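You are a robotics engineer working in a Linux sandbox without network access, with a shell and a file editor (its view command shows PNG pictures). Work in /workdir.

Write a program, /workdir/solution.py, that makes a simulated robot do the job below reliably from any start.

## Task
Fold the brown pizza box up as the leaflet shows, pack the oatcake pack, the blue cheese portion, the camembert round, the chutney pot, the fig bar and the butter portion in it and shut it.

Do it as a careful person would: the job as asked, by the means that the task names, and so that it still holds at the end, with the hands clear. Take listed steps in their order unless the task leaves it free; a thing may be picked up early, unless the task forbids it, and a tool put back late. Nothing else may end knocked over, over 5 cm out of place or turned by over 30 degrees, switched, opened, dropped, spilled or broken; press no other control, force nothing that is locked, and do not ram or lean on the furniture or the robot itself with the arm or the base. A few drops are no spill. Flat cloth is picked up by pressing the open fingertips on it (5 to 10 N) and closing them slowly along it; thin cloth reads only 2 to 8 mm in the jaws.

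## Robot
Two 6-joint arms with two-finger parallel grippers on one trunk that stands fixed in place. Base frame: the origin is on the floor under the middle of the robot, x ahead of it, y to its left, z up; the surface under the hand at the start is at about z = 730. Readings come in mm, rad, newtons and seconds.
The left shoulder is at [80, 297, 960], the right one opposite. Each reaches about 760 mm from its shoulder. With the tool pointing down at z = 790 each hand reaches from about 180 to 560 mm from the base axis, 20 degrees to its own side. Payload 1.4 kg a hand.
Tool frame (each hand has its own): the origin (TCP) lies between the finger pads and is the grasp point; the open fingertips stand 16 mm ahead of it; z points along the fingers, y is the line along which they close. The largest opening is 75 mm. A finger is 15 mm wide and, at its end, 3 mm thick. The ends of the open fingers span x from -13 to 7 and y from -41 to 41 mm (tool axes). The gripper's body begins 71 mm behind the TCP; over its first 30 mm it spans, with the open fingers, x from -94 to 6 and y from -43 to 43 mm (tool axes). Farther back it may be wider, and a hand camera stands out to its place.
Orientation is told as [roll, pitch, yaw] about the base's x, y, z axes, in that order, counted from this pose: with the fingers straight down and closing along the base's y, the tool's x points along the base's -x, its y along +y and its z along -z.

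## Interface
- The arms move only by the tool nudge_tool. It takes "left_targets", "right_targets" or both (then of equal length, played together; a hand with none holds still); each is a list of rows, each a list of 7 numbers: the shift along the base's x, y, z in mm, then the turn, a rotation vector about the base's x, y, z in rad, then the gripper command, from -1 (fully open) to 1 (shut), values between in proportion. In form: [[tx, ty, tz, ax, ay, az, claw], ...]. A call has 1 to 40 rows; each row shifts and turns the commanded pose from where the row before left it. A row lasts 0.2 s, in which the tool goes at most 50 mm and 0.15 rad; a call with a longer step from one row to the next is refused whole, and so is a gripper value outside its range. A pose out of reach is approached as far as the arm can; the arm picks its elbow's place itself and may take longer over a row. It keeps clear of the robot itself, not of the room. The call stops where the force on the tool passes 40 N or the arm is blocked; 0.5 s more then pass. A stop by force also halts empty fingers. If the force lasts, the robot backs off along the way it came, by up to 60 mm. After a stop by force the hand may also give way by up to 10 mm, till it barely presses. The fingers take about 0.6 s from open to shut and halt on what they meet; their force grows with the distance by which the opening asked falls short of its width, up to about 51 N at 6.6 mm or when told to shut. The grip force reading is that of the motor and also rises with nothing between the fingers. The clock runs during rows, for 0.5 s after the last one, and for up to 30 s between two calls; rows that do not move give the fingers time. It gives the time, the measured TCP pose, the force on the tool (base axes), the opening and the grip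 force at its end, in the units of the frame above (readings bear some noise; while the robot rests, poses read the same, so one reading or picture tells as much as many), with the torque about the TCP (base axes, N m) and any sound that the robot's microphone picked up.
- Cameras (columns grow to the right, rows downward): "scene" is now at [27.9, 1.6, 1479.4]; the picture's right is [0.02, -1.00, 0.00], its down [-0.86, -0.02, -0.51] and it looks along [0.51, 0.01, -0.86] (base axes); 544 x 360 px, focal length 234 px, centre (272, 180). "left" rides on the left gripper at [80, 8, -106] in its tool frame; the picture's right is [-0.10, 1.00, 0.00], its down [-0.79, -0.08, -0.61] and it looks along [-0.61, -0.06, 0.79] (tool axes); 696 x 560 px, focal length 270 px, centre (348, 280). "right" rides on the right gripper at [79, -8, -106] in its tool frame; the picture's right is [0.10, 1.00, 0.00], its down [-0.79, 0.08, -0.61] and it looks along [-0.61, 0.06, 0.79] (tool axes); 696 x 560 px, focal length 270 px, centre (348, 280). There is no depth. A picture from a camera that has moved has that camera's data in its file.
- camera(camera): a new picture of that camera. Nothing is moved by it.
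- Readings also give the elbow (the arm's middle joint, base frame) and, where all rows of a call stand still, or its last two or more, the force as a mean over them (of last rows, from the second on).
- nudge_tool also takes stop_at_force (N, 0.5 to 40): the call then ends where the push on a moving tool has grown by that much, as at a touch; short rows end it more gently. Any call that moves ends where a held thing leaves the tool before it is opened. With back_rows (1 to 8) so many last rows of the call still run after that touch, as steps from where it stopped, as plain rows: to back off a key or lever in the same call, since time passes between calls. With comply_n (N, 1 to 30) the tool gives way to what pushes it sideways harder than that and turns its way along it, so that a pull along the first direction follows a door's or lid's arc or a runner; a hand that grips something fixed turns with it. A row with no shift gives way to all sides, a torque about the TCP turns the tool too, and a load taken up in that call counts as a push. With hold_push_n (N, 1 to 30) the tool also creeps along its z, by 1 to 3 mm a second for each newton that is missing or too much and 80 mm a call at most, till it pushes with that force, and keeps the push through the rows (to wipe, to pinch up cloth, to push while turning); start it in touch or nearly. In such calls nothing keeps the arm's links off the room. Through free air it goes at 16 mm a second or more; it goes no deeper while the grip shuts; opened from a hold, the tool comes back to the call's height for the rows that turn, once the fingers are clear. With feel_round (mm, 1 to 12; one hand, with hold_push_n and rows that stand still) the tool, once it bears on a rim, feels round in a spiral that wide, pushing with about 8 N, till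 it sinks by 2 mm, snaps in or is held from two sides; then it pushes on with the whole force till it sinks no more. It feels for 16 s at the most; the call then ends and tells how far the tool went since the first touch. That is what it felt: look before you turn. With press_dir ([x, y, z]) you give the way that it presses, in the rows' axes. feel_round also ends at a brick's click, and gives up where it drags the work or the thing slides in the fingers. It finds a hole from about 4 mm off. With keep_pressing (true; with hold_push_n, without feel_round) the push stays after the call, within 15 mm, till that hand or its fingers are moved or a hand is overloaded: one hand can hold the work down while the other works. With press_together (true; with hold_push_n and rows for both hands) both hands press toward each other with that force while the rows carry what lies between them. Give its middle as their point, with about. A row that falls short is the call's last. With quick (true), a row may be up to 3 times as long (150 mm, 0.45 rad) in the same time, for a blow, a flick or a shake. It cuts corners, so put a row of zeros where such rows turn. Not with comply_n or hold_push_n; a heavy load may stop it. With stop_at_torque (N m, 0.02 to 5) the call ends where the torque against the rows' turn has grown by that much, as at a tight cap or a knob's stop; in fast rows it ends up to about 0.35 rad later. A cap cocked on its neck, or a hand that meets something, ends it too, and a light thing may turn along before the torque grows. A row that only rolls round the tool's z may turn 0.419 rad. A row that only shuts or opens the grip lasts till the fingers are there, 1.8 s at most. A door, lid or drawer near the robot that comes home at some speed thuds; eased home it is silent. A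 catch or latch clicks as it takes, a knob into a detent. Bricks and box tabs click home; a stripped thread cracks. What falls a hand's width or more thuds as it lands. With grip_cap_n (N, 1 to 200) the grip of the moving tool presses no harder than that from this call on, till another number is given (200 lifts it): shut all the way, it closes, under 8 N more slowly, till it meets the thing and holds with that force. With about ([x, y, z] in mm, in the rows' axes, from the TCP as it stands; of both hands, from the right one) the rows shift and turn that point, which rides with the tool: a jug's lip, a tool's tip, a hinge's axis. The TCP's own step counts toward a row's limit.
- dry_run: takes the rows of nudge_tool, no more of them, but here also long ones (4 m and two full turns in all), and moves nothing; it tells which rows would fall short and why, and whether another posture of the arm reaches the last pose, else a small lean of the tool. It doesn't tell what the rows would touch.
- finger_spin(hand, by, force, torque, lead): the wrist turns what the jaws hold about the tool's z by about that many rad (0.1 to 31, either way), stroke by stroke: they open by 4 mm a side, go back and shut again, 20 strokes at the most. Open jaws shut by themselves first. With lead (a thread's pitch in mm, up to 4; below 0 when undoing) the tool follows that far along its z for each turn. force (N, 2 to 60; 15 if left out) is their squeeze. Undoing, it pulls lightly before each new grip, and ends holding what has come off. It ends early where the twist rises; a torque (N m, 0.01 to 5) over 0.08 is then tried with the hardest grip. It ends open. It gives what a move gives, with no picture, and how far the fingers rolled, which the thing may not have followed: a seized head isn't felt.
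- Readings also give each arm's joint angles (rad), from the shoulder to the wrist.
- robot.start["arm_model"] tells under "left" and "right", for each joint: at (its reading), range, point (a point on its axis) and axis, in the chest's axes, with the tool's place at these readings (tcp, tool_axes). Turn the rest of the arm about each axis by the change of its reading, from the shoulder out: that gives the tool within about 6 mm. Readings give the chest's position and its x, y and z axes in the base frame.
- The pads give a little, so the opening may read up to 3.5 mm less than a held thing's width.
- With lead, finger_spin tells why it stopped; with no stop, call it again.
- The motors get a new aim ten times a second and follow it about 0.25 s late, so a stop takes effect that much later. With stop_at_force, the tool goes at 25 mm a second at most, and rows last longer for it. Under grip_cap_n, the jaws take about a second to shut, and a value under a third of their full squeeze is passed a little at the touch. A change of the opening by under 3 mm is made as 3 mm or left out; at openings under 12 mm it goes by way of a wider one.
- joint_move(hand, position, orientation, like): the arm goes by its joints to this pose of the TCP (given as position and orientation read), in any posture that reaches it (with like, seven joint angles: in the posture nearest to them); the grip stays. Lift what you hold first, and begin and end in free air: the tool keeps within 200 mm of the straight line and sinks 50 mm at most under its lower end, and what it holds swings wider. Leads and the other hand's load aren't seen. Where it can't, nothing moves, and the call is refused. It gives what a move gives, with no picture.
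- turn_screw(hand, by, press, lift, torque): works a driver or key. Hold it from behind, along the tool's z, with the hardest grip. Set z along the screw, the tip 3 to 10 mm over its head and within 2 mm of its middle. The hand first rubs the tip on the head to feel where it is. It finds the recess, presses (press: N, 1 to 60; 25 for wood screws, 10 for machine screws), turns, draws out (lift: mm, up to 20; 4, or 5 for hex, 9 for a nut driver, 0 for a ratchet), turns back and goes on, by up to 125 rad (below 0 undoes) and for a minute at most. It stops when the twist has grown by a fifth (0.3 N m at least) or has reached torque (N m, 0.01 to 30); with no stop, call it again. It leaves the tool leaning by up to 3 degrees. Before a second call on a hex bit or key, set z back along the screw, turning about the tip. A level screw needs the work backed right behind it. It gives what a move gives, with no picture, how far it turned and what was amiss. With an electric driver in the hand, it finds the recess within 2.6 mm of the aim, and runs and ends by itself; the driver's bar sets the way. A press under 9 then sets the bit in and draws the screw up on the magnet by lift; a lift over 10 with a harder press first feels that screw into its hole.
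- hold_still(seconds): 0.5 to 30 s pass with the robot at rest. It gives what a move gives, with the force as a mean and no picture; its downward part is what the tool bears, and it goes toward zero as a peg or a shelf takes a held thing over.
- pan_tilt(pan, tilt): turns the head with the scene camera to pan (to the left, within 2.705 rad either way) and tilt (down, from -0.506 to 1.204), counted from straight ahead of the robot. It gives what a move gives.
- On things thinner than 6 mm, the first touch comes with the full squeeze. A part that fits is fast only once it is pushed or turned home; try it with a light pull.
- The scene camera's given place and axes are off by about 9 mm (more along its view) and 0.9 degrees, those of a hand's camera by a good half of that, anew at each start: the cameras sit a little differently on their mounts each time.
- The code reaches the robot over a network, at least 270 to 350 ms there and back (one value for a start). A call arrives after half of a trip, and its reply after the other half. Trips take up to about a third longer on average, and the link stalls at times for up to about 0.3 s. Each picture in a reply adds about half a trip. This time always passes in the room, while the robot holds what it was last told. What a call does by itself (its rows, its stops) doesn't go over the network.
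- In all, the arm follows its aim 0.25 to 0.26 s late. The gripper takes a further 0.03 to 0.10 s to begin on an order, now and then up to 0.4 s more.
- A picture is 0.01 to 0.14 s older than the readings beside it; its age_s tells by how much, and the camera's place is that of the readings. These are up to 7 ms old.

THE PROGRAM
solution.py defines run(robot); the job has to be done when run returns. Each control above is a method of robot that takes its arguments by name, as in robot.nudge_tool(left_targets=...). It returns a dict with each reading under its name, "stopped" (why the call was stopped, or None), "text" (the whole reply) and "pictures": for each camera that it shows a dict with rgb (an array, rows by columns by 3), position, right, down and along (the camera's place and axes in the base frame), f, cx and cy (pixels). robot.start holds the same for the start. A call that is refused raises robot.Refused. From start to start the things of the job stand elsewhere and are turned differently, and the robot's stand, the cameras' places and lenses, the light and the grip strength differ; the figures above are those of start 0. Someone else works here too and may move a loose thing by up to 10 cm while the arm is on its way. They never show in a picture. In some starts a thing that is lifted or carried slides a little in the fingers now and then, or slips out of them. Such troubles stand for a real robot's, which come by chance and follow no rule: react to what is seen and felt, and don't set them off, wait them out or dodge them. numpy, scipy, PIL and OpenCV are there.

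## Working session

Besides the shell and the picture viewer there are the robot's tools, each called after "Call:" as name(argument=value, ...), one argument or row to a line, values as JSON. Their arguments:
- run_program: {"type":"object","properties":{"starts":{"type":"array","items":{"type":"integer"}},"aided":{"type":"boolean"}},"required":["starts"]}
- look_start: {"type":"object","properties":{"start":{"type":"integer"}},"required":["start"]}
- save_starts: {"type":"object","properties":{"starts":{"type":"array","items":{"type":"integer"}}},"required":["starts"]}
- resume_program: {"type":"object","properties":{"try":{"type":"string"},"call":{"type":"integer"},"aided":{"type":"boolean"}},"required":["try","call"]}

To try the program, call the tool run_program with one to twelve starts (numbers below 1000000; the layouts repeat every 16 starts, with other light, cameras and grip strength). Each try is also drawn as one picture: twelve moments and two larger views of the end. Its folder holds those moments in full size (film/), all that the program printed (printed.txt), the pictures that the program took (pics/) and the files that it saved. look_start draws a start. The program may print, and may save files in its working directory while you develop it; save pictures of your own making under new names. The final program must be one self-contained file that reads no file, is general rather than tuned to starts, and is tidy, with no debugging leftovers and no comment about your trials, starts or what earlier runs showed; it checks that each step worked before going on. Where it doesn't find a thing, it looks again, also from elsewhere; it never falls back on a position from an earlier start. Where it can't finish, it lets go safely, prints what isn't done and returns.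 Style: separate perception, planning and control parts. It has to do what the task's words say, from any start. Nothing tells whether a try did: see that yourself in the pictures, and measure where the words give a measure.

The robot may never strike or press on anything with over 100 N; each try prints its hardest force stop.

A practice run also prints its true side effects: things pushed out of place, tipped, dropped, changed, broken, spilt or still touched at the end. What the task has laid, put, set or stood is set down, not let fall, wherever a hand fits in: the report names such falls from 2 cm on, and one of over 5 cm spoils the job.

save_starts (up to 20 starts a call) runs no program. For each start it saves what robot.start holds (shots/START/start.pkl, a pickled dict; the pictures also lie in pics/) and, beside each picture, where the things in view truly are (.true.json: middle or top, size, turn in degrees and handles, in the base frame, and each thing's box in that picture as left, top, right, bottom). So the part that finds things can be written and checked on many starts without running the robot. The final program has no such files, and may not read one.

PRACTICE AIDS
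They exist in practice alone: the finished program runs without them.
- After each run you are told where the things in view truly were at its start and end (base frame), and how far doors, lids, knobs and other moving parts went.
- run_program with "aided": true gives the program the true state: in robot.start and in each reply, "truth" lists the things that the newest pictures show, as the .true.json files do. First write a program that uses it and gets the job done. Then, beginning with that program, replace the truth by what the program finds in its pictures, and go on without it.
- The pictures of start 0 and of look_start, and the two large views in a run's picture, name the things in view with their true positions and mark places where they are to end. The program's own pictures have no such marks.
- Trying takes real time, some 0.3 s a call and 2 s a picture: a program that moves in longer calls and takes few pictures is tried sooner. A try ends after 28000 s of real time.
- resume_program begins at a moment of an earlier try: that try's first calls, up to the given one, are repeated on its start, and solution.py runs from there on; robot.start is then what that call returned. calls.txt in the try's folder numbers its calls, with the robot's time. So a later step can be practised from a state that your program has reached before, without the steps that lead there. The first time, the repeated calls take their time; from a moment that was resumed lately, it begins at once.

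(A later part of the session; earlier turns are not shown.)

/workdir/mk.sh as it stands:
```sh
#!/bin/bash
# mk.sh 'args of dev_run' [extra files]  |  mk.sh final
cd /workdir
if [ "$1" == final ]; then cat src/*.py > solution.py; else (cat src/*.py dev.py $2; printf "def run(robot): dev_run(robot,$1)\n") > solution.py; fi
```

```bash
cd /workdir; cat fk.sh; ./mk.sh final; python3 -m py_compile solution.py && echo ok; python3 -m pyflakes solution.py 2>&1 | head; grep -n -i -E "truth|open\(|pickle|debug|trial|start [0-9]" solution.py; sed -n 1,200p fake2.py | head -80
```

```text
#!/bin/bash
cd /workdir; echo "$@" | tr ' ' '\n' | xargs -P2 -I{} sh -c 'OMP_NUM_THREADS=1 python3 fake2.py {} >/tmp/fk{}.out 2>&1'
for i in "$@"; do echo "== $i $(tail -c 200 /tmp/fk$i.out | tr '\n' ' ') $(tail -1 /tmp/fake/start$i/log.txt | cut -c1-24)"; awk '/^#/{s=$0} /^ >/{o=$0} /!!|INTERR/{k=s o $1 $2; sub(/ n=.*cpu=[0-9]*/,"",k); if(!(k in seen)){seen[k]=1; t=s; sub(/ n=.*/,"",t); print t,o,$0}}' /tmp/fake/start$i/log.txt | cut -c1-190 | head -${N:-8}; done
ok
python3.13: No module named pyflakes
597:            trial = mean[self.ANGLES].copy()
598:            trial[NAMES.index(name)] = angle
599:            edges = Edges(camera, mean[self.PLACE], trial, only=name)
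721:                trials = place + steps * size * [1, 1, 0 if self.round else 2.5]
722:                fits = self.fit(shot, camera, trials, colour, gap)
723:                place = np.average(trials, 0, np.exp(60 * (fits - fits.max())))
"""kinematic stand-in: happy path of the plan, flags unreachable poses, near collisions"""
import sys,os,pickle,numpy as np
sys.path.insert(0,'/workdir'); from lay import truth
G={}; exec(compile(open('/workdir/solution.py').read(),'solution.py','exec'),G); globals().update({k:v for k,v in G.items() if not k.startswith('__')})
EDGE={i:342 for i in(0,2,4,6,7,12,14,15,8)}
AIM={}; KEEP=[]; CUR=dict(left=None,right=None); _add=Hand.add_row
def add_row(h,q,lead=1.0): _add(h,q,lead); AIM[id(h.rows[-1])]=q; KEEP.append(h.rows[-1])
Hand.add_row=add_row
class Fake:
    class Refused(Exception): pass
    def __init__(s,i):
        s.start=pickle.load(open(f'/workdir/shots/{i}/start.pkl','rb')); s.r={k:v for k,v in s.start.items() if k!='pictures'}; s.A={h:Arm(s.start,h) for h in('left','right')}
        s.p={h:np.array(s.r[h+'_position']) for h in s.A}; s.R={h:Rotation.from_euler('xyz',s.r[h+'_orientation']).as_matrix()@DOWN_POSE for h in s.A}; s.q={h:np.array(s.r[h+'_joint angles'])[JOINTS] for h in s.A}; s.t=0; s.said=set()
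    def flag(s,k,*a):
        if (k,G['D'].n) not in s.said: s.said.add((k,G['D'].n)); G['D'].log('  !!',k,G['D'].n,*a)
    def nudge_tool(s,left_targets=None,right_targets=None,**kw):
        R={h:r for h,r in(('left',left_targets),('right',right_targets)) if r}; n=len(next(iter(R.values()))); assert 1<=n<=40 and all(len(r)==n for r in R.values()); H={h.name:h for h in G['D'].bench.body.hands}
        for k in range(n):
            for h,rows in R.items():
                r=rows[k]; assert norm(r[:3])<=50 and norm(r[3:6])<=.15 and abs(r[6])<=1
                s.p[h]=s.p[h]+r[:3]; s.R[h]=spin(r[3:6])@s.R[h]; s.q[h],e=s.A[h].follow(s.p[h],s.R[h],s.q[h]); s.r[h+'_gripper_width']=(1-r[6])*37.5
                if e>4: s.flag('SHORT',h,round(e))
                S=s.A[h].spheres(s.q[h],40)[12:]; g=(np.hypot(np.maximum(S[:,0]-135,0),np.maximum(abs(S[:,2]-845)-45,0))-S[:,3]).min()
                if g<16: s.flag('PLATE',h,round(g))
            for h in R: CUR[h]=AIM.get(id(R[h][k]),CUR[h])
            g=clearance(*[H[h].arm.spheres(CUR[h],s.r[h+'_gripper_width']) for h in s.A]) if all(v is not None for v in CUR.values()) else 99
            if g<12: s.flag('ARMGAP',round(g))
        for h in R:
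            p,Rr=s.A[h].pose(H[h].aim.plain-H[h].aim.torque/STIFFNESS)
            s.r[h+'_position']=list(p); s.r[h+'_orientation']=list(Rotation.from_matrix(Rr@DOWN_POSE).as_euler('xyz')); s.r[h+'_joint angles']=list(np.insert(s.q[h],2,0))
            if H[h].aim.squeeze: s.r[h+'_gripper_width']=H[h].aim.width
        s.t+=n*.2+.85; s.r['time_s']=s.t
        return dict(s.r,stopped=None,**({'heard':'click, click'} if kw.get('grip_cap_n')==12 else {}))
    def hold_still(s,seconds): s.t+=seconds+.3; s.r['time_s']=s.t; return dict(s.r,stopped=None)
    def joint_move(s,**k): return s.hold_still(1)
    def camera(s,camera): s.t+=.5; return dict(pictures=s.start['pictures'])
i=int(sys.argv[1]); T=truth(i); b=T['brown pizza box']
def find(B,*a):
    if not G['D'].bench.located: B.reset(B.PLACE,[*b['centre'][:2],b['yaw']%360-180],(2,2,1))
    return True
def track(B,shot,unknown=None,doubtful=()):
    if unknown and 'inner' in unknown: B.set_angle('inner',B.angle('inner'),1)
    if unknown and 'lid' in unknown: B.set_angle('lid',max(B.angle('lid'),81),1)
    return True
FELL={}; _stow=Packer.stow
def stow(s,g,slot):
    if len(s.packed)==i%5 and not FELL:
        F=s.bench.frame; FELL[g.food]=np.r_[F.at(*[(-20,55),(30,60),(-60,45),(10,125),(0,40)][i%5],0)[:2],40*i]; raise Interrupted('fell')
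    return _stow(s,g,slot)
Packer.stow=stow
def seek(f,shot,camera,spots):
    if f in FELL and f not in G['D'].packer.packed: return FELL[f],float(norm(spots-FELL[f][:2],axis=1).min()<8)
    p=f.place if f in G['D'].packer.packed else np.r_[T[f.name]['centre'][:2],T[f.name]['yaw']+90]
    return p,float(norm(spots-p[:2],axis=1).min()<8)
Belief.find,Belief.track,Food.seek=find,track,seek; Shot.mask_robot=lambda *a:0; G['shows_food']=lambda *a:False; BANDS=[20,0]; G['shadow_band']=lambda *a:BANDS.pop(0); _t=Folder.tuck_flap; TK=[0,1]; Folder.tuck_flap=lambda s,*l:(_t(s,*l),TK.pop(0))[1]; G['lower_edge']=lambda *a:(0,0.); G['table_edge']=lambda v:EDGE.get(i,242)
os.makedirs(f'/tmp/fake/start{i}',exist_ok=True); os.chdir(f'/tmp/fake/start{i}'); G['run'](Fake(i))
```

Call:
run_program(
  starts=[200,201,202,203,204,205,206,207,208,209,213,214],
  aided=false,
)

```text
start 200: the program ran to its end; ended at 1249 s after 463 calls; force stops 0; side effects: none; picture: runs/071_start200/film.png
truly, at the start (base frame, mm): brown pizza box middle [470.0, -182.0, 731.0], turned 173.0 degrees; oatcake pack middle [525.0, 261.0, 743.0], turned 144.0 degrees; brown pizza box inside top [469.0, -183.0, 733.0], turned 173.0 degrees; blue cheese portion middle [463.0, 305.0, 742.0], turned 144.0 degrees; camembert round middle [476.0, 192.0, 743.0], turned 144.0 degrees; chutney pot middle [414.0, 236.0, 743.0], turned 144.0 degrees; fig bar middle [426.0, 123.0, 742.0], turned 144.0 degrees; butter portion middle [365.0, 167.0, 742.0], turned 144.0 degrees; brown pizza box right front ear middle [368.0, -42.0, 731.0], turned to -0.0 degrees (shut 90.0, open 0.0); steel tray middle [445.0, 214.0, 736.0], turned 144.0 degrees; brown pizza box right side middle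 [352.0, -166.0, 731.0], turned to 0.0 degrees (shut 90.0, open 0.0); brown pizza box front wall middle [486.0, -59.0, 731.0], turned to -0.0 degrees (shut 90.0, open 0.0); brown pizza box wall top middle [489.0, -31.0, 731.0], turned to -0.0 degrees (shut 90.0, open 0.0); brown pizza box inner wall middle [493.0, -4.0, 731.0], turned to 0.0 degrees (shut 90.0, open 0.0); brown pizza box right back ear middle [336.0, -288.0, 731.0], turned to 0.0 degrees (shut 90.0, open 0.0); brown pizza box back wall middle [453.0, -304.0, 731.0], turned to -0.0 degrees (shut 90.0, open 0.0)
truly, at the end (base frame, mm): brown pizza box middle [422.0, -85.0, 731.0], turned 178.0 degrees; steel tray middle [445.0, 214.0, 736.0], turned 144.0 degrees; brown pizza box wall top middle [424.0, 11.0, 781.0], turned to 84.5 degrees (shut 90.0, open 0.0); brown pizza box front wall middle [424.0, 14.0, 756.0], turned to 89.4 degrees (shut 90.0, open 0.0); brown pizza box inner wall middle [424.0, 7.0, 757.0], turned to 94.7 degrees (shut 90.0, open 0.0); brown pizza box lid flap middle [424.0, 2.0, 765.0], turned to 88.1 degrees (shut 90.0, open 0.0); brown pizza box right back ear middle [352.0, -179.0, 756.0], turned to 89.4 degrees (shut 90.0, open 0.0)
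truly, parts that move: brown pizza box right front ear turns from 90 (shut) to 0 (open) degrees: -0 at the start, -5.9 to 150.7 on the way, 89.6 at the end; brown pizza box right side turns from 90 (shut) to 0 (open) degrees: 0 at the start, 0 to 138.5 on the way, 89.4 at the end; brown pizza box front wall turns from 90 (shut) to 0 (open) degrees: -0 at the start, -1.4 to 90.7 on the way, 89.4 at the end; brown pizza box wall top turns from 90 (shut) to 0 (open) degrees: -0 at the start, -0.1 to 97.6 on the way, 84.5 at the end; brown pizza box inner wall turns from 90 (shut) to 0 (open) degrees: 0 at the start, 0 to 111.6 on the way, 94.7 at the end; brown pizza box right back ear turns from 90 (shut) to 0 (open) degrees: 0 at the start, -6.1 to 149.7 on the way, 89.4 at the end; brown pizza box back wall turns from 90 (shut) to 0 (open) degrees: -0 at the start, -1.1 to 90.5 on the way, 87.3 at the end; brown pizza box right lid wing turns from 90 (shut) to 0 (open) degrees: 0 at the start, 0 to 152.7 on the way, 89.9 at the end
The box is folded, packed and shut.

start 201: the program ran to its end; ended at 1281 s after 498 calls; force stops 4, the hardest at 40 N; side effects: none; picture: runs/071_start201/film.png
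truly, at the start (base frame, mm): brown pizza box middle [461.0, -306.0, 731.0], turned 179.0 degrees; oatcake pack middle [402.0, 14.0, 743.0], turned -9.0 degrees; brown pizza box inside top [461.0, -308.0, 733.0], turned 179.0 degrees; blue cheese portion middle [477.0, 2.0, 742.0], turned -9.0 degrees; camembert round middle [415.0, 98.0, 743.0], turned -9.0 degrees; chutney pot middle [491.0, 86.0, 743.0], turned -9.0 degrees; fig bar middle [429.0, 182.0, 742.0], turned -9.0 degrees; butter portion middle [504.0, 170.0, 742.0], turned -9.0 degrees; brown pizza box right front ear middle [346.0, -178.0, 731.0], turned to -0.0 degrees (shut 90.0, open 0.0); brown pizza box right side middle [342.0, -303.0, 731.0], turned to 0.0 degrees (shut 90.0, open 0.0); brown pizza box front wall middle [464.0, -182.0, 731.0], turned to -0.0 degrees (shut 90.0, open 0.0); brown pizza box wall top middle [465.0, -155.0, 731.0], turned to -0.0 degrees (shut 90.0, open 0.0); brown pizza box inner wall middle [465.0, -127.0, 731.0], turned to 0.0 degrees (shut 90.0, open 0.0); brown pizza box right back ear middle [339.0, -426.0, 731.0], turned to 0.0 degrees (shut 90.0, open 0.0); brown pizza box left front ear middle [582.0, -184.0, 731.0], turned to -0.0 degrees (shut 90.0, open 0.0); brown pizza box back wall middle [458.0, -430.0, 731.0], turned to -0.0 degrees (shut 90.0, open 0.0)
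truly, at the end (base frame, mm): brown pizza box right back ear middle [353.0, -274.0, 756.0], turned to 89.4 degrees (shut 90.0, open 0.0); brown pizza box back wall middle [420.0, -279.0, 756.0], turned to 87.5 degrees (shut 90.0, open 0.0); steel tray middle [453.0, 92.0, 736.0], turned -9.0 degrees; brown pizza box right lid wing middle [331.0, -181.0, 759.0], turned to 88.0 degrees (shut 90.0, open 0.0); brown pizza box right side middle [327.0, -177.0, 756.0], turned to 89.5 degrees (shut 90.0, open 0.0); brown pizza box lid middle [421.0, -186.0, 779.0], turned to 93.6 degrees (shut 90.0, open 0.0)
truly, parts that move: brown pizza box right front ear turns from 90 (shut) to 0 (open) degrees: -0 at the start, -4.7 to 150.9 on the way, 89.6 at the end; brown pizza box right side turns from 90 (shut) to 0 (open) degrees: 0 at the start, 0 to 137.7 on the way, 89.5 at the end; brown pizza box front wall turns from 90 (shut) to 0 (open) degrees: -0 at the start, -1.9 to 90.6 on the way, 89.5 at the end; brown pizza box wall top turns from 90 (shut) to 0 (open) degrees: -0 at the start, -0.1 to 96.8 on the way, 82.3 at the end; brown pizza box inner wall turns from 90 (shut) to 0 (open) degrees: 0 at the start, 0 to 112 on the way, 96.7 at the end; brown pizza box right back ear turns from 90 (shut) to 0 (open) degrees: 0 at the start, -4.8 to 150.3 on the way, 89.4 at the end; brown pizza box left front ear turns from 90 (shut) to 0 (open) degrees: -0 at the start, -29.7 to 146.6 on the way, 89.6 at the end; brown pizza box back wall turns from 90 (shut) to 0 (open) degrees: -0 at the start, -1.7 to 90.5 on the way, 87.5 at the end
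The box is folded, packed and shut.

start 202: the program ran to its end; ended at 1348 s after 511 calls; force stops 1, the hardest at 40 N; side effects: none; picture: runs/071_start202/film.png
truly, at the start (base frame, mm): brown pizza box middle [396.0, -283.0, 731.0], turned -178.0 degrees; oatcake pack middle [331.0, 125.0, 743.0], turned -109.0 degrees; brown pizza box inside top [396.0, -285.0, 733.0], turned -178.0 degrees; blue cheese portion middle [306.0, 53.0, 742.0], turned -109.0 degrees; camembert round middle [411.0, 98.0, 743.0], turned -109.0 degrees; chutney pot middle [387.0, 26.0, 743.0], turned -109.0 degrees; fig bar middle [492.0, 71.0, 742.0], turned -109.0 degrees; butter portion middle [467.0, -1.0, 742.0], turned -109.0 degrees; brown pizza box right side middle [278.0, -289.0, 731.0], turned to 0.0 degrees (shut 90.0, open 0.0); brown pizza box right front ear middle [272.0, -164.0, 731.0], turned to -0.0 degrees (shut 90.0, open 0.0); brown pizza box front wall middle [391.0, -160.0, 731.0], turned to -0.0 degrees (shut 90.0, open 0.0); brown pizza box wall top middle [390.0, -132.0, 731.0], turned to -0.0 degrees (shut 90.0, open 0.0); brown pizza box inner wall middle [388.0, -105.0, 731.0], turned to 0.0 degrees (shut 90.0, open 0.0); brown pizza box right back ear middle [283.0, -412.0, 731.0], turned to 0.0 degrees (shut 90.0, open 0.0); brown pizza box back wall middle [402.0, -407.0, 731.0], turned to -0.0 degrees (shut 90.0, open 0.0); brown pizza box left side middle [515.0, -278.0, 731.0], turned to 0.0 degrees (shut 90.0, open 0.0)
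truly, at the end (base frame, mm): brown pizza box right back ear middle [347.0, -284.0, 756.0], turned to 89.5 degrees (shut 90.0, open 0.0); brown pizza box back wall middle [413.0, -289.0, 756.0], turned to 88.3 degrees (shut 90.0, open 0.0); steel tray middle [399.0, 62.0, 736.0], turned -109.0 degrees; brown pizza box right lid wing middle [324.0, -192.0, 758.0], turned to 87.9 degrees (shut 90.0, open 0.0); brown pizza box right side middle [320.0, -188.0, 756.0], turned to 89.5 degrees (shut 90.0, open 0.0); brown pizza box lid middle [414.0, -195.0, 777.0], turned to 93.7 degrees (shut 90.0, open 0.0); red napkin middle [665.0, 198.0, 747.0], its own corners [[644.0, 302.0, 731.0], [572.0, 185.0, 735.0], [656.0, 54.0, 756.0], [767.0, 254.0, 731.0]], 35% lying open
truly, parts that move: brown pizza box right side turns from 90 (shut) to 0 (open) degrees: 0 at the start, 0 to 134.5 on the way, 89.5 at the end; brown pizza box right front ear turns from 90 (shut) to 0 (open) degrees: -0 at the start, -0.5 to 150.5 on the way, 89.6 at the end; brown pizza box front wall turns from 90 (shut) to 0 (open) degrees: -0 at the start, -0.3 to 90.7 on the way, 89.5 at the end; brown pizza box wall top turns from 90 (shut) to 0 (open) degrees: -0 at the start, -0.2 to 98.1 on the way, 81.1 at the end; brown pizza box inner wall turns from 90 (shut) to 0 (open) degrees: 0 at the start, 0 to 111.7 on the way, 97.9 at the end; brown pizza box right back ear turns from 90 (shut) to 0 (open) degrees: 0 at the start, -0.5 to 150.4 on the way, 89.5 at the end; brown pizza box back wall turns from 90 (shut) to 0 (open) degrees: -0 at the start, -1.7 to 90.5 on the way, 88.3 at the end; brown pizza box left side turns from 90 (shut) to 0 (open) degrees: 0 at the start, 0 to 145.8 on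 the way, 89.5 at the end
The box is folded, packed and shut.

start 203: the program ran to its end; ended at 1332 s after 509 calls; force stops 0; side effects: none; picture: runs/071_start203/film.png
truly, at the start (base frame, mm): brown pizza box middle [405.0, -173.0, 731.0], turned 145.0 degrees; oatcake pack middle [357.0, 205.0, 743.0], turned -93.0 degrees; brown pizza box inside top [404.0, -175.0, 733.0], turned 145.0 degrees; blue cheese portion middle [353.0, 129.0, 742.0], turned -93.0 degrees; camembert round middle [442.0, 201.0, 743.0], turned -93.0 degrees; chutney pot middle [438.0, 125.0, 743.0], turned -93.0 degrees; fig bar middle [527.0, 196.0, 742.0], turned -93.0 degrees; butter portion middle [523.0, 120.0, 742.0], turned -93.0 degrees; brown pizza box right side middle [308.0, -106.0, 731.0], turned to 0.0 degrees (shut 90.0, open 0.0); brown pizza box right front ear middle [379.0, -3.0, 731.0], turned to 0.0 degrees (shut 90.0, open 0.0); brown pizza box right back ear middle [238.0, -207.0, 731.0], turned to 0.0 degrees (shut 90.0, open 0.0); brown pizza box front wall middle [476.0, -72.0, 731.0], turned to -0.0 degrees (shut 90.0, open 0.0); brown pizza box wall top middle [492.0, -49.0, 731.0], turned to -0.0 degrees (shut 90.0, open 0.0); steel tray middle [440.0, 163.0, 736.0], turned -93.0 degrees; brown pizza box back wall middle [335.0, -275.0, 731.0], turned to -0.0 degrees (shut 90.0, open 0.0); brown pizza box inner wall middle [507.0, -26.0, 731.0], turned to -0.0 degrees (shut 90.0, open 0.0)
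truly, at the end (base frame, mm): brown pizza box middle [422.0, -77.0, 731.0], turned 178.0 degrees; steel tray middle [440.0, 163.0, 736.0], turned -93.0 degrees; brown pizza box wall top middle [426.0, 19.0, 781.0], turned to 82.8 degrees (shut 90.0, open 0.0); brown pizza box front wall middle [426.0, 22.0, 756.0], turned to 89.5 degrees (shut 90.0, open 0.0); red napkin middle [665.0, 298.0, 747.0], its own corners [[644.0, 402.0, 731.0], [571.0, 286.0, 735.0], [656.0, 154.0, 756.0], [767.0, 354.0, 731.0]], 35% lying open; brown pizza box inner wall middle [426.0, 15.0, 757.0], turned to 96.3 degrees (shut 90.0, open 0.0); brown pizza box lid flap middle [425.0, 11.0, 764.0], turned to 87.8 degrees (shut 90.0, open 0.0); brown pizza box right back ear middle [352.0, -170.0, 756.0], turned to 89.4 degrees (shut 90.0, open 0.0)
truly, parts that move: brown pizza box right side turns from 90 (shut) to 0 (open) degrees: 0 at the start, 0 to 139.3 on the way, 89.9 at the end; brown pizza box right front ear turns from 90 (shut) to 0 (open) degrees: 0 at the start, -6.8 to 150.8 on the way, 89.6 at the end; brown pizza box right back ear turns from 90 (shut) to 0 (open) degrees: 0 at the start, -7.1 to 150.7 on the way, 89.4 at the end; brown pizza box front wall turns from 90 (shut) to 0 (open) degrees: -0 at the start, -1.4 to 90.9 on the way, 89.5 at the end; brown pizza box wall top turns from 90 (shut) to 0 (open) degrees: -0 at the start, -0.1 to 97.8 on the way, 82.8 at the end; brown pizza box back wall turns from 90 (shut) to 0 (open) degrees: -0 at the start, -1.8 to 90.5 on the way, 87.3 at the end; brown pizza box inner wall turns from 90 (shut) to 0 (open) degrees: -0 at the start, -0.2 to 111.6 on the way, 96.3 at the end; brown pizza box left back ear turns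 from 90 (shut) to 0 (open) degrees: 0 at the start, -27.8 to 149.9 on the way, 89.4 at the end
The box is folded, packed and shut.

start 204: the program ran to its end; ended at 1251 s after 459 calls; force stops 1, the hardest at 40 N; side effects: none; picture: runs/071_start204/film.png
truly, at the start (base frame, mm): brown pizza box middle [507.0, -186.0, 731.0], turned -168.0 degrees; oatcake pack middle [484.0, 324.0, 743.0], turned -174.0 degrees; brown pizza box inside top [508.0, -188.0, 733.0], turned -168.0 degrees; blue cheese portion middle [409.0, 317.0, 742.0], turned -174.0 degrees; camembert round middle [493.0, 240.0, 743.0], turned -174.0 degrees; chutney pot middle [417.0, 232.0, 743.0], turned -174.0 degrees; fig bar middle [501.0, 155.0, 742.0], turned -174.0 degrees; butter portion middle [425.0, 148.0, 742.0], turned -174.0 degrees; brown pizza box right front ear middle [366.0, -88.0, 731.0], turned to -0.0 degrees (shut 90.0, open 0.0); steel tray middle [455.0, 236.0, 736.0], turned -174.0 degrees; brown pizza box right side middle [391.0, -211.0, 731.0], turned to 0.0 degrees (shut 90.0, open 0.0); brown pizza box inner wall middle [471.0, -11.0, 731.0], turned to 0.0 degrees (shut 90.0, open 0.0); brown pizza box wall top middle [476.0, -38.0, 731.0], turned to -0.0 degrees (shut 90.0, open 0.0); brown pizza box front wall middle [482.0, -65.0, 731.0], turned to -0.0 degrees (shut 90.0, open 0.0); brown pizza box right back ear middle [417.0, -331.0, 731.0], turned to 0.0 degrees (shut 90.0, open 0.0); brown pizza box left front ear middle [598.0, -39.0, 731.0], turned to -0.0 degrees (shut 90.0, open 0.0)
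truly, at the end (base frame, mm): brown pizza box middle [453.0, -87.0, 731.0], turned 178.0 degrees; steel tray middle [455.0, 236.0, 736.0], turned -174.0 degrees; brown pizza box wall top middle [457.0, 9.0, 781.0], turned to 85.6 degrees (shut 90.0, open 0.0); brown pizza box front wall middle [457.0, 13.0, 756.0], turned to 89.4 degrees (shut 90.0, open 0.0); brown pizza box inner wall middle [457.0, 6.0, 757.0], turned to 93.6 degrees (shut 90.0, open 0.0); brown pizza box right back ear middle [382.0, -180.0, 756.0], turned to 89.4 degrees (shut 90.0, open 0.0); brown pizza box lid flap middle [457.0, 1.0, 761.0], turned to 87.2 degrees (shut 90.0, open 0.0)
truly, parts that move: brown pizza box right front ear turns from 90 (shut) to 0 (open) degrees: -0 at the start, -5.9 to 150.8 on the way, 89.6 at the end; brown pizza box right side turns from 90 (shut) to 0 (open) degrees: 0 at the start, 0 to 138.5 on the way, 89.5 at the end; brown pizza box inner wall turns from 90 (shut) to 0 (open) degrees: 0 at the start, 0 to 111.1 on the way, 93.6 at the end; brown pizza box wall top turns from 90 (shut) to 0 (open) degrees: -0 at the start, -0.1 to 97.3 on the way, 85.6 at the end; brown pizza box front wall turns from 90 (shut) to 0 (open) degrees: -0 at the start, -0.9 to 90.6 on the way, 89.4 at the end; brown pizza box right back ear turns from 90 (shut) to 0 (open) degrees: 0 at the start, -6.1 to 149.4 on the way, 89.4 at the end; brown pizza box left front ear turns from 90 (shut) to 0 (open) degrees: -0 at the start, -27.8 to 147.6 on the way, 89.6 at the end; brown pizza box back wall turns from 90 (shut) to 0 (open) degrees: -0 at the start, -1.3 to 90.5 on the way, 87.4 at the end
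The box is folded, packed and shut.

start 205: the program ran to its end; ended at 1276 s after 481 calls; force stops 1, the hardest at 40 N; side effects: none; picture: runs/071_start205/film.png
truly, at the start (base frame, mm): brown pizza box middle [414.0, -173.0, 731.0], turned -178.0 degrees; oatcake pack middle [392.0, 196.0, 743.0], turned -91.0 degrees; brown pizza box inside top [414.0, -175.0, 733.0], turned -178.0 degrees; blue cheese portion middle [391.0, 120.0, 742.0], turned -91.0 degrees; camembert round middle [477.0, 195.0, 743.0], turned -91.0 degrees; chutney pot middle [476.0, 119.0, 743.0], turned -91.0 degrees; fig bar middle [562.0, 193.0, 742.0], turned -91.0 degrees; butter portion middle [561.0, 117.0, 742.0], turned -91.0 degrees; brown pizza box right front ear middle [291.0, -52.0, 731.0], turned to -0.0 degrees (shut 90.0, open 0.0); brown pizza box front wall middle [410.0, -49.0, 731.0], turned to -0.0 degrees (shut 90.0, open 0.0); brown pizza box wall top middle [409.0, -22.0, 731.0], turned to -0.0 degrees (shut 90.0, open 0.0); brown pizza box inner wall middle [408.0, 6.0, 731.0], turned to 0.0 degrees (shut 90.0, open 0.0); brown pizza box right side middle [296.0, -177.0, 731.0], turned to -0.0 degrees (shut 90.0, open 0.0); steel tray middle [477.0, 157.0, 736.0], turned -91.0 degrees; brown pizza box left front ear middle [528.0, -44.0, 731.0], turned to -0.0 degrees (shut 90.0, open 0.0); brown pizza box left side middle [533.0, -169.0, 731.0], turned to 0.0 degrees (shut 90.0, open 0.0)
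truly, at the end (base frame, mm): brown pizza box middle [421.0, -85.0, 731.0], turned 178.0 degrees; steel tray middle [477.0, 157.0, 736.0], turned -91.0 degrees; brown pizza box wall top middle [425.0, 11.0, 781.0], turned to 82.6 degrees (shut 90.0, open 0.0); brown pizza box front wall middle [425.0, 14.0, 756.0], turned to 89.5 degrees (shut 90.0, open 0.0); brown pizza box inner wall middle [425.0, 7.0, 757.0], turned to 96.5 degrees (shut 90.0, open 0.0); brown pizza box lid flap middle [425.0, 2.0, 765.0], turned to 88.1 degrees (shut 90.0, open 0.0); brown pizza box right back ear middle [351.0, -179.0, 756.0], turned to 89.4 degrees (shut 90.0, open 0.0); brown pizza box back wall middle [417.0, -186.0, 756.0], turned to 87.3 degrees (shut 90.0, open 0.0)
truly, parts that move: brown pizza box right front ear turns from 90 (shut) to 0 (open) degrees: -0 at the start, -4.6 to 150.3 on the way, 89.6 at the end; brown pizza box front wall turns from 90 (shut) to 0 (open) degrees: -0 at the start, -2.6 to 90.6 on the way, 89.5 at the end; brown pizza box wall top turns from 90 (shut) to 0 (open) degrees: -0 at the start, -0.1 to 96.5 on the way, 82.6 at the end; brown pizza box inner wall turns from 90 (shut) to 0 (open) degrees: 0 at the start, 0 to 111.4 on the way, 96.5 at the end; brown pizza box right side turns from 90 (shut) to 0 (open) degrees: -0 at the start, -0 to 137.7 on the way, 89.4 at the end; brown pizza box left front ear turns from 90 (shut) to 0 (open) degrees: -0 at the start, -27.7 to 148.6 on the way, 89.6 at the end; brown pizza box left side turns from 90 (shut) to 0 (open) degrees: 0 at the start, 0 to 147.5 on the way, 89.4 at the end; brown pizza box right back ear turns from 90 (shut) to 0 (open) degrees: 0 at the start, -4.8 to 150.5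 on the way, 89.4 at the end
The box is folded, packed and shut.

start 206: the program ran to its end; ended at 1198 s after 452 calls; force stops 1, the hardest at 40 N; side effects: none; picture: runs/071_start206/film.png
truly, at the start (base frame, mm): brown pizza box middle [509.0, -159.0, 731.0], turned -170.0 degrees; oatcake pack middle [510.0, 331.0, 743.0], turned -152.0 degrees; brown pizza box inside top [510.0, -161.0, 733.0], turned -170.0 degrees; blue cheese portion middle [442.0, 296.0, 742.0], turned -152.0 degrees; camembert round middle [549.0, 256.0, 743.0], turned -152.0 degrees; chutney pot middle [482.0, 221.0, 743.0], turned -152.0 degrees; fig bar middle [589.0, 181.0, 742.0], turned -152.0 degrees; butter portion middle [521.0, 145.0, 742.0], turned -152.0 degrees; brown pizza box right front ear middle [372.0, -56.0, 731.0], turned to -0.0 degrees (shut 90.0, open 0.0); steel tray middle [516.0, 238.0, 736.0], turned -152.0 degrees; brown pizza box right side middle [392.0, -179.0, 731.0], turned to 0.0 degrees (shut 90.0, open 0.0); brown pizza box inner wall middle [479.0, 17.0, 731.0], turned to 0.0 degrees (shut 90.0, open 0.0); brown pizza box wall top middle [484.0, -10.0, 731.0], turned to -0.0 degrees (shut 90.0, open 0.0); brown pizza box front wall middle [489.0, -37.0, 731.0], turned to -0.0 degrees (shut 90.0, open 0.0); brown pizza box right back ear middle [413.0, -301.0, 731.0], turned to 0.0 degrees (shut 90.0, open 0.0); brown pizza box left front ear middle [605.0, -16.0, 731.0], turned to -0.0 degrees (shut 90.0, open 0.0)
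truly, at the end (base frame, mm): brown pizza box middle [456.0, -81.0, 731.0], turned 179.0 degrees; steel tray middle [516.0, 238.0, 736.0], turned -152.0 degrees; brown pizza box wall top middle [458.0, 16.0, 781.0], turned to 82.8 degrees (shut 90.0, open 0.0); brown pizza box front wall middle [458.0, 19.0, 756.0], turned to 89.5 degrees (shut 90.0, open 0.0); brown pizza box inner wall middle [458.0, 12.0, 757.0], turned to 96.3 degrees (shut 90.0, open 0.0); brown pizza box right back ear middle [388.0, -175.0, 756.0], turned to 89.5 degrees (shut 90.0, open 0.0)
truly, parts that move: brown pizza box right front ear turns from 90 (shut) to 0 (open) degrees: -0 at the start, -2.9 to 150.3 on the way, 89.6 at the end; brown pizza box right side turns from 90 (shut) to 0 (open) degrees: 0 at the start, 0 to 136.5 on the way, 89.6 at the end; brown pizza box inner wall turns from 90 (shut) to 0 (open) degrees: 0 at the start, 0 to 100.5 on the way, 96.3 at the end; brown pizza box wall top turns from 90 (shut) to 0 (open) degrees: -0 at the start, -0.2 to 98.1 on the way, 82.8 at the end; brown pizza box front wall turns from 90 (shut) to 0 (open) degrees: -0 at the start, -0.5 to 90.6 on the way, 89.5 at the end; brown pizza box right back ear turns from 90 (shut) to 0 (open) degrees: 0 at the start, -3 to 149.9 on the way, 89.5 at the end; brown pizza box left front ear turns from 90 (shut) to 0 (open) degrees: -0 at the start, -29.8 to 148.4 on the way, 89.6 at the end; brown pizza box back wall turns from 90 (shut) to 0 (open) degrees: -0 at the start, -1.5 to 90.5 on the way, 87.8 at the end
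The box is folded, packed and shut.

start 207: the program ran to its end; ended at 1277 s after 479 calls; force stops 0; side effects: none; picture: runs/071_start207/film.png
truly, at the start (base frame, mm): brown pizza box middle [531.0, -108.0, 731.0], turned 157.0 degrees; oatcake pack middle [465.0, 258.0, 743.0], turned -100.0 degrees; brown pizza box inside top [530.0, -109.0, 733.0], turned 157.0 degrees; blue cheese portion middle [452.0, 183.0, 742.0], turned -100.0 degrees; camembert round middle [548.0, 243.0, 743.0], turned -100.0 degrees; chutney pot middle [536.0, 169.0, 743.0], turned -100.0 degrees; fig bar middle [632.0, 229.0, 742.0], turned -100.0 degrees; butter portion middle [619.0, 154.0, 742.0], turned -100.0 degrees; brown pizza box right side middle [422.0, -61.0, 731.0], turned to 0.0 degrees (shut 90.0, open 0.0); brown pizza box right back ear middle [373.0, -174.0, 731.0], turned to 0.0 degrees (shut 90.0, open 0.0); brown pizza box right front ear middle [472.0, 54.0, 731.0], turned to -0.0 degrees (shut 90.0, open 0.0); steel tray middle [542.0, 206.0, 736.0], turned -100.0 degrees; brown pizza box right lid wing middle [333.0, -290.0, 731.0], turned to 0.0 degrees (shut 90.0, open 0.0); brown pizza box back wall middle [482.0, -221.0, 731.0], turned to -0.0 degrees (shut 90.0, open 0.0); brown pizza box inner wall middle [602.0, 57.0, 731.0], turned to 0.0 degrees (shut 90.0, open 0.0); brown pizza box wall top middle [591.0, 31.0, 731.0], turned to -0.0 degrees (shut 90.0, open 0.0)
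truly, at the end (base frame, mm): brown pizza box middle [452.0, -71.0, 731.0], turned 178.0 degrees; steel tray middle [542.0, 206.0, 736.0], turned -100.0 degrees; brown pizza box wall top middle [456.0, 25.0, 781.0], turned to 84.7 degrees (shut 90.0, open 0.0); brown pizza box front wall middle [456.0, 28.0, 756.0], turned to 89.4 degrees (shut 90.0, open 0.0); brown pizza box inner wall middle [456.0, 21.0, 757.0], turned to 94.4 degrees (shut 90.0, open 0.0)
truly, parts that move: brown pizza box right side turns from 90 (shut) to 0 (open) degrees: 0 at the start, 0 to 137.5 on the way, 89.5 at the end; brown pizza box right back ear turns from 90 (shut) to 0 (open) degrees: 0 at the start, -4.5 to 150.1 on the way, 89.7 at the end; brown pizza box right front ear turns from 90 (shut) to 0 (open) degrees: -0 at the start, -4.3 to 151.4 on the way, 89.6 at the end; brown pizza box right lid wing turns from 90 (shut) to 0 (open) degrees: 0 at the start, 0 to 152.6 on the way, 90 at the end; brown pizza box back wall turns from 90 (shut) to 0 (open) degrees: -0 at the start, -1.6 to 90.5 on the way, 88.1 at the end; brown pizza box inner wall turns from 90 (shut) to 0 (open) degrees: 0 at the start, 0 to 110.1 on the way, 94.4 at the end; brown pizza box wall top turns from 90 (shut) to 0 (open) degrees: -0 at the start, -0 to 97.5 on the way, 84.7 at the end; brown pizza box front wall turns from 90 (shut) to 0 (open) degrees: -0 at the start, -2.8 to 90.6 on the way, 89.4 at the end
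The box is folded, packed and shut.

start 208: the program ran to its end; ended at 1251 s after 474 calls; force stops 0; side effects: none; picture: runs/071_start208/film.png
truly, at the start (base frame, mm): brown pizza box middle [495.0, -238.0, 731.0], turned 177.0 degrees; oatcake pack middle [366.0, 187.0, 743.0], turned -81.0 degrees; brown pizza box inside top [495.0, -240.0, 733.0], turned 177.0 degrees; blue cheese portion middle [378.0, 112.0, 742.0], turned -81.0 degrees; camembert round middle [450.0, 201.0, 743.0], turned -81.0 degrees; chutney pot middle [462.0, 127.0, 743.0], turned -81.0 degrees; fig bar middle [534.0, 216.0, 742.0], turned -81.0 degrees; butter portion middle [546.0, 141.0, 742.0], turned -81.0 degrees; brown pizza box right front ear middle [382.0, -108.0, 731.0], turned to -0.0 degrees (shut 90.0, open 0.0); brown pizza box right side middle [376.0, -233.0, 731.0], turned to 0.0 degrees (shut 90.0, open 0.0); brown pizza box front wall middle [501.0, -114.0, 731.0], turned to -0.0 degrees (shut 90.0, open 0.0); brown pizza box wall top middle [502.0, -87.0, 731.0], turned to -0.0 degrees (shut 90.0, open 0.0); brown pizza box inner wall middle [503.0, -59.0, 731.0], turned to 0.0 degrees (shut 90.0, open 0.0); brown pizza box right back ear middle [371.0, -356.0, 731.0], turned to 0.0 degrees (shut 90.0, open 0.0); brown pizza box back wall middle [489.0, -362.0, 731.0], turned to -0.0 degrees (shut 90.0, open 0.0); brown pizza box left front ear middle [619.0, -119.0, 731.0], turned to -0.0 degrees (shut 90.0, open 0.0)
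truly, at the end (base frame, mm): brown pizza box middle [419.0, -90.0, 731.0], turned 178.0 degrees; steel tray middle [456.0, 164.0, 736.0], turned -80.0 degrees; brown pizza box wall top middle [422.0, 6.0, 781.0], turned to 81.3 degrees (shut 90.0, open 0.0); brown pizza box front wall middle [422.0, 9.0, 756.0], turned to 89.5 degrees (shut 90.0, open 0.0); brown pizza box inner wall middle [422.0, 2.0, 757.0], turned to 97.7 degrees (shut 90.0, open 0.0); brown pizza box lid flap middle [422.0, -2.0, 765.0], turned to 88.0 degrees (shut 90.0, open 0.0); brown pizza box right back ear middle [349.0, -184.0, 756.0], turned to 89.4 degrees (shut 90.0, open 0.0); brown pizza box back wall middle [416.0, -190.0, 756.0], turned to 87.3 degrees (shut 90.0, open 0.0)
truly, parts that move: brown pizza box right front ear turns from 90 (shut) to 0 (open) degrees: -0 at the start, -13.9 to 150.5 on the way, 89.6 at the end; brown pizza box right side turns from 90 (shut) to 0 (open) degrees: 0 at the start, 0 to 142.7 on the way, 89.4 at the end; brown pizza box front wall turns from 90 (shut) to 0 (open) degrees: -0 at the start, -2.2 to 90.6 on the way, 89.5 at the end; brown pizza box wall top turns from 90 (shut) to 0 (open) degrees: -0 at the start, -0.1 to 95.7 on the way, 81.3 at the end; brown pizza box inner wall turns from 90 (shut) to 0 (open) degrees: 0 at the start, 0 to 103.7 on the way, 97.7 at the end; brown pizza box right back ear turns from 90 (shut) to 0 (open) degrees: 0 at the start, -14.2 to 150.6 on the way, 89.4 at the end; brown pizza box back wall turns from 90 (shut) to 0 (open) degrees: -0 at the start, -0.9 to 90.5 on the way, 87.3 at the end; brown pizza box left front ear turns from 90 (shut) to 0 (open) degrees: -0 at the start, -27.8 to 150.8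 on the way, 89.6 at the end
The box is folded, packed and shut.

start 209: the program ran to its end; ended at 1484 s after 523 calls; force stops 0; side effects: none; picture: runs/071_start209/film.png
truly, at the start (base frame, mm): brown pizza box middle [403.0, -279.0, 731.0], turned 154.0 degrees; oatcake pack middle [350.0, 71.0, 743.0], turned -87.0 degrees; brown pizza box inside top [402.0, -281.0, 733.0], turned 154.0 degrees; blue cheese portion middle [355.0, -5.0, 742.0], turned -87.0 degrees; camembert round middle [435.0, 76.0, 743.0], turned -87.0 degrees; chutney pot middle [440.0, 0.0, 743.0], turned -87.0 degrees; fig bar middle [520.0, 81.0, 742.0], turned -87.0 degrees; butter portion middle [525.0, 5.0, 742.0], turned -87.0 degrees; brown pizza box right side middle [296.0, -228.0, 731.0], turned to 0.0 degrees (shut 90.0, open 0.0); brown pizza box right front ear middle [351.0, -115.0, 731.0], turned to -0.0 degrees (shut 90.0, open 0.0); brown pizza box front wall middle [457.0, -168.0, 731.0], turned to -0.0 degrees (shut 90.0, open 0.0); brown pizza box wall top middle [469.0, -143.0, 731.0], turned to -0.0 degrees (shut 90.0, open 0.0); brown pizza box inner wall middle [481.0, -118.0, 731.0], turned to 0.0 degrees (shut 90.0, open 0.0); brown pizza box right back ear middle [243.0, -339.0, 731.0], turned to 0.0 degrees (shut 90.0, open 0.0); brown pizza box back wall middle [349.0, -391.0, 731.0], turned to -0.0 degrees (shut 90.0, open 0.0); brown pizza box left side middle [510.0, -331.0, 731.0], turned to 0.0 degrees (shut 90.0, open 0.0)
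truly, at the end (base frame, mm): brown pizza box middle [413.0, -182.0, 731.0], turned 178.0 degrees; brown pizza box right back ear middle [343.0, -276.0, 756.0], turned to 89.4 degrees (shut 90.0, open 0.0); brown pizza box back wall middle [409.0, -282.0, 756.0], turned to 87.6 degrees (shut 90.0, open 0.0); steel tray middle [438.0, 38.0, 736.0], turned -87.0 degrees; brown pizza box right lid wing middle [323.0, -184.0, 758.0], turned to 89.7 degrees (shut 90.0, open 0.0); brown pizza box right side middle [319.0, -179.0, 756.0], turned to 89.8 degrees (shut 90.0, open 0.0); brown pizza box lid middle [413.0, -189.0, 777.0], turned to 94.4 degrees (shut 90.0, open 0.0); red napkin middle [665.0, 198.0, 747.0], its own corners [[644.0, 302.0, 731.0], [572.0, 185.0, 735.0], [656.0, 54.0, 756.0], [767.0, 254.0, 731.0]], 35% lying open
truly, parts that move: brown pizza box right side turns from 90 (shut) to 0 (open) degrees: 0 at the start, 0 to 146.4 on the way, 89.8 at the end; brown pizza box right front ear turns from 90 (shut) to 0 (open) degrees: -0 at the start, -24.5 to 150.6 on the way, 89.6 at the end; brown pizza box front wall turns from 90 (shut) to 0 (open) degrees: -0 at the start, -1 to 90.8 on the way, 89.5 at the end; brown pizza box wall top turns from 90 (shut) to 0 (open) degrees: -0 at the start, -0.1 to 97.3 on the way, 81.5 at the end; brown pizza box inner wall turns from 90 (shut) to 0 (open) degrees: 0 at the start, -0.7 to 111.4 on the way, 97.6 at the end; brown pizza box right back ear turns from 90 (shut) to 0 (open) degrees: 0 at the start, -25 to 150.6 on the way, 89.4 at the end; brown pizza box back wall turns from 90 (shut) to 0 (open) degrees: -0 at the start, -1.6 to 90.5 on the way, 87.6 at the end; brown pizza box left side turns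 from 90 (shut) to 0 (open) degrees: 0 at the start, 0 to 147 on the way, 89.6 at the end
The box is folded, packed and shut.

start 213: the program ran to its end; ended at 1272 s after 514 calls; force stops 0; side effects: none; picture: runs/071_start213/film.png
truly, at the start (base frame, mm): brown pizza box middle [394.0, -192.0, 731.0], turned 174.0 degrees; oatcake pack middle [305.0, 111.0, 743.0], turned 9.0 degrees; brown pizza box inside top [394.0, -194.0, 733.0], turned 174.0 degrees; blue cheese portion middle [380.0, 122.0, 742.0], turned 9.0 degrees; camembert round middle [293.0, 195.0, 743.0], turned 9.0 degrees; chutney pot middle [368.0, 206.0, 743.0], turned 9.0 degrees; fig bar middle [280.0, 279.0, 742.0], turned 9.0 degrees; butter portion middle [355.0, 290.0, 742.0], turned 9.0 degrees; brown pizza box right front ear middle [290.0, -54.0, 731.0], turned to -0.0 degrees (shut 90.0, open 0.0); steel tray middle [330.0, 201.0, 736.0], turned 9.0 degrees; brown pizza box wall top middle [411.0, -41.0, 731.0], turned to -0.0 degrees (shut 90.0, open 0.0); brown pizza box inner wall middle [414.0, -14.0, 731.0], turned to 0.0 degrees (shut 90.0, open 0.0); brown pizza box front wall middle [408.0, -69.0, 731.0], turned to -0.0 degrees (shut 90.0, open 0.0); brown pizza box right side middle [276.0, -179.0, 731.0], turned to 0.0 degrees (shut 90.0, open 0.0); brown pizza box left front ear middle [526.0, -81.0, 731.0], turned to -0.0 degrees (shut 90.0, open 0.0); brown pizza box right back ear middle [262.0, -301.0, 731.0], turned to 0.0 degrees (shut 90.0, open 0.0)
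truly, at the end (base frame, mm): brown pizza box middle [417.0, -88.0, 731.0], turned 178.0 degrees; steel tray middle [330.0, 200.0, 736.0], turned 9.0 degrees; red napkin middle [615.0, 348.0, 747.0], its own corners [[594.0, 452.0, 731.0], [521.0, 336.0, 735.0], [606.0, 204.0, 756.0], [717.0, 404.0, 731.0]], 35% lying open; brown pizza box wall top middle [420.0, 8.0, 781.0], turned to 82.0 degrees (shut 90.0, open 0.0); teal t-shirt middle [638.0, -610.0, 762.0], its own corners (two of the hem, then the upper outer ends) [[559.0, -615.0, 731.0], [631.0, -607.0, 731.0], [688.0, -709.0, 731.0], [584.0, -534.0, 731.0]], the middle of its top edge [722.0, -633.0, 735.0], 20% lying open; brown pizza box front wall middle [420.0, 11.0, 756.0], turned to 89.5 degrees (shut 90.0, open 0.0); brown pizza box inner wall middle [420.0, 4.0, 757.0], turned to 97.1 degrees (shut 90.0, open 0.0); brown pizza box right back ear middle [348.0, -182.0, 756.0], turned to 89.6 degrees (shut 90.0, open 0.0); brown pizza box back wall middle [414.0, -188.0, 756.0], turned to 87.7 degrees (shut 90.0, open 0.0)
truly, parts that move: brown pizza box right front ear turns from 90 (shut) to 0 (open) degrees: -0 at the start, -2.9 to 150.6 on the way, 89.6 at the end; brown pizza box wall top turns from 90 (shut) to 0 (open) degrees: -0 at the start, -0.1 to 97.1 on the way, 82 at the end; brown pizza box inner wall turns from 90 (shut) to 0 (open) degrees: 0 at the start, 0 to 111.6 on the way, 97.1 at the end; brown pizza box front wall turns from 90 (shut) to 0 (open) degrees: -0 at the start, -1.4 to 90.6 on the way, 89.5 at the end; brown pizza box right side turns from 90 (shut) to 0 (open) degrees: 0 at the start, 0 to 136.5 on the way, 89.6 at the end; brown pizza box left front ear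 turns from 90 (shut) to 0 (open) degrees: -0 at the start, -28 to 147.1 on the way, 89.6 at the end; brown pizza box right back ear turns from 90 (shut) to 0 (open) degrees: 0 at the start, -3 to 150.1 on the way, 89.6 at the end; brown pizza box back wall turns from 90 (shut) to 0 (open) degrees: -0 at the start, -0.9 to 90.5 on the way, 87.7 at the end
The box is folded, packed and shut.

start 214: the program ran to its end; ended at 1177 s after 445 calls; force stops 0; side effects: none; picture: runs/071_start214/film.png
truly, at the start (base frame, mm): brown pizza box middle [533.0, -262.0, 731.0], turned 170.0 degrees; oatcake pack middle [445.0, 153.0, 743.0], turned -100.0 degrees; brown pizza box inside top [533.0, -264.0, 733.0], turned 170.0 degrees; blue cheese portion middle [432.0, 78.0, 742.0], turned -100.0 degrees; camembert round middle [529.0, 138.0, 743.0], turned -100.0 degrees; chutney pot middle [516.0, 63.0, 743.0], turned -100.0 degrees; fig bar middle [613.0, 123.0, 742.0], turned -100.0 degrees; butter portion middle [599.0, 49.0, 742.0], turned -100.0 degrees; brown pizza box right side middle [416.0, -241.0, 731.0], turned to 0.0 degrees (shut 90.0, open 0.0); brown pizza box right front ear middle [439.0, -118.0, 731.0], turned to -0.0 degrees (shut 90.0, open 0.0); brown pizza box right back ear middle [394.0, -362.0, 731.0], turned to 0.0 degrees (shut 90.0, open 0.0); brown pizza box front wall middle [555.0, -141.0, 731.0], turned to -0.0 degrees (shut 90.0, open 0.0); brown pizza box wall top middle [560.0, -113.0, 731.0], turned to -0.0 degrees (shut 90.0, open 0.0); brown pizza box inner wall middle [565.0, -86.0, 731.0], turned to 0.0 degrees (shut 90.0, open 0.0); brown pizza box back wall middle [511.0, -384.0, 731.0],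 turned to -0.0 degrees (shut 90.0, open 0.0); brown pizza box right lid wing middle [382.0, -484.0, 731.0], turned to 0.0 degrees (shut 90.0, open 0.0)
truly, at the end (base frame, mm): brown pizza box middle [446.0, -132.0, 731.0], turned 179.0 degrees; brown pizza box right back ear middle [378.0, -227.0, 756.0], turned to 89.4 degrees (shut 90.0, open 0.0); steel tray middle [522.0, 101.0, 736.0], turned -100.0 degrees; brown pizza box back wall middle [444.0, -233.0, 756.0], turned to 87.5 degrees (shut 90.0, open 0.0)
truly, parts that move: brown pizza box right side turns from 90 (shut) to 0 (open) degrees: 0 at the start, 0 to 140.1 on the way, 89.6 at the end; brown pizza box right front ear turns from 90 (shut) to 0 (open) degrees: -0 at the start, -8.5 to 151.4 on the way, 89.6 at the end; brown pizza box right back ear turns from 90 (shut) to 0 (open) degrees: 0 at the start, -8.8 to 149.7 on the way, 89.4 at the end; brown pizza box front wall turns from 90 (shut) to 0 (open) degrees: -0 at the start, -2.8 to 90.6 on the way, 89.4 at the end; brown pizza box wall top turns from 90 (shut) to 0 (open) degrees: -0 at the start, -0.1 to 97.4 on the way, 85.1 at the end; brown pizza box inner wall turns from 90 (shut) to 0 (open) degrees: 0 at the start, 0 to 109.7 on the way, 94 at the end; brown pizza box back wall turns from 90 (shut) to 0 (open) degrees: -0 at the start, -1.8 to 90.5 on the way, 87.5 at the end; brown pizza box right lid wing turns from 90 (shut) to 0 (open) degrees: 0 at the start, 0 to 152.7 on the way, 90.1 at the end
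The box is folded, packed and shut.
```

```bash
cd /workdir; cp solution.py /tmp/solution_071.py; ls runs/071_start200 runs/071_start200/film; ls runs/071_start200/pics | grep png | tail -12 | tr '\n' ' '; tail -5 runs/071_start200/calls.txt | cut -c1-200
```

```text
runs/071_start200:
calls.txt
film
film.png
pics
printed.txt
solution.py

runs/071_start200/film:
00_0s.png
01_36s.png
02_76s.png
03_135s.png
04_199s.png
05_280s.png
06_417s.png
07_584s.png
08_761s.png
09_944s.png
10_1102s.png
11_1249s.png
440_left.png 447_left.png 454_left.png 459_left.png 466_left.png 471_left.png 478_left.png 483_left.png 490_left.png 493_left.png 506_left.png 517_left.png 459 1234.0 s camera
460 1237.7 s nudge_tool
461 1242.2 s nudge_tool
462 1245.4 s nudge_tool
463 1248.9 s nudge_tool
```

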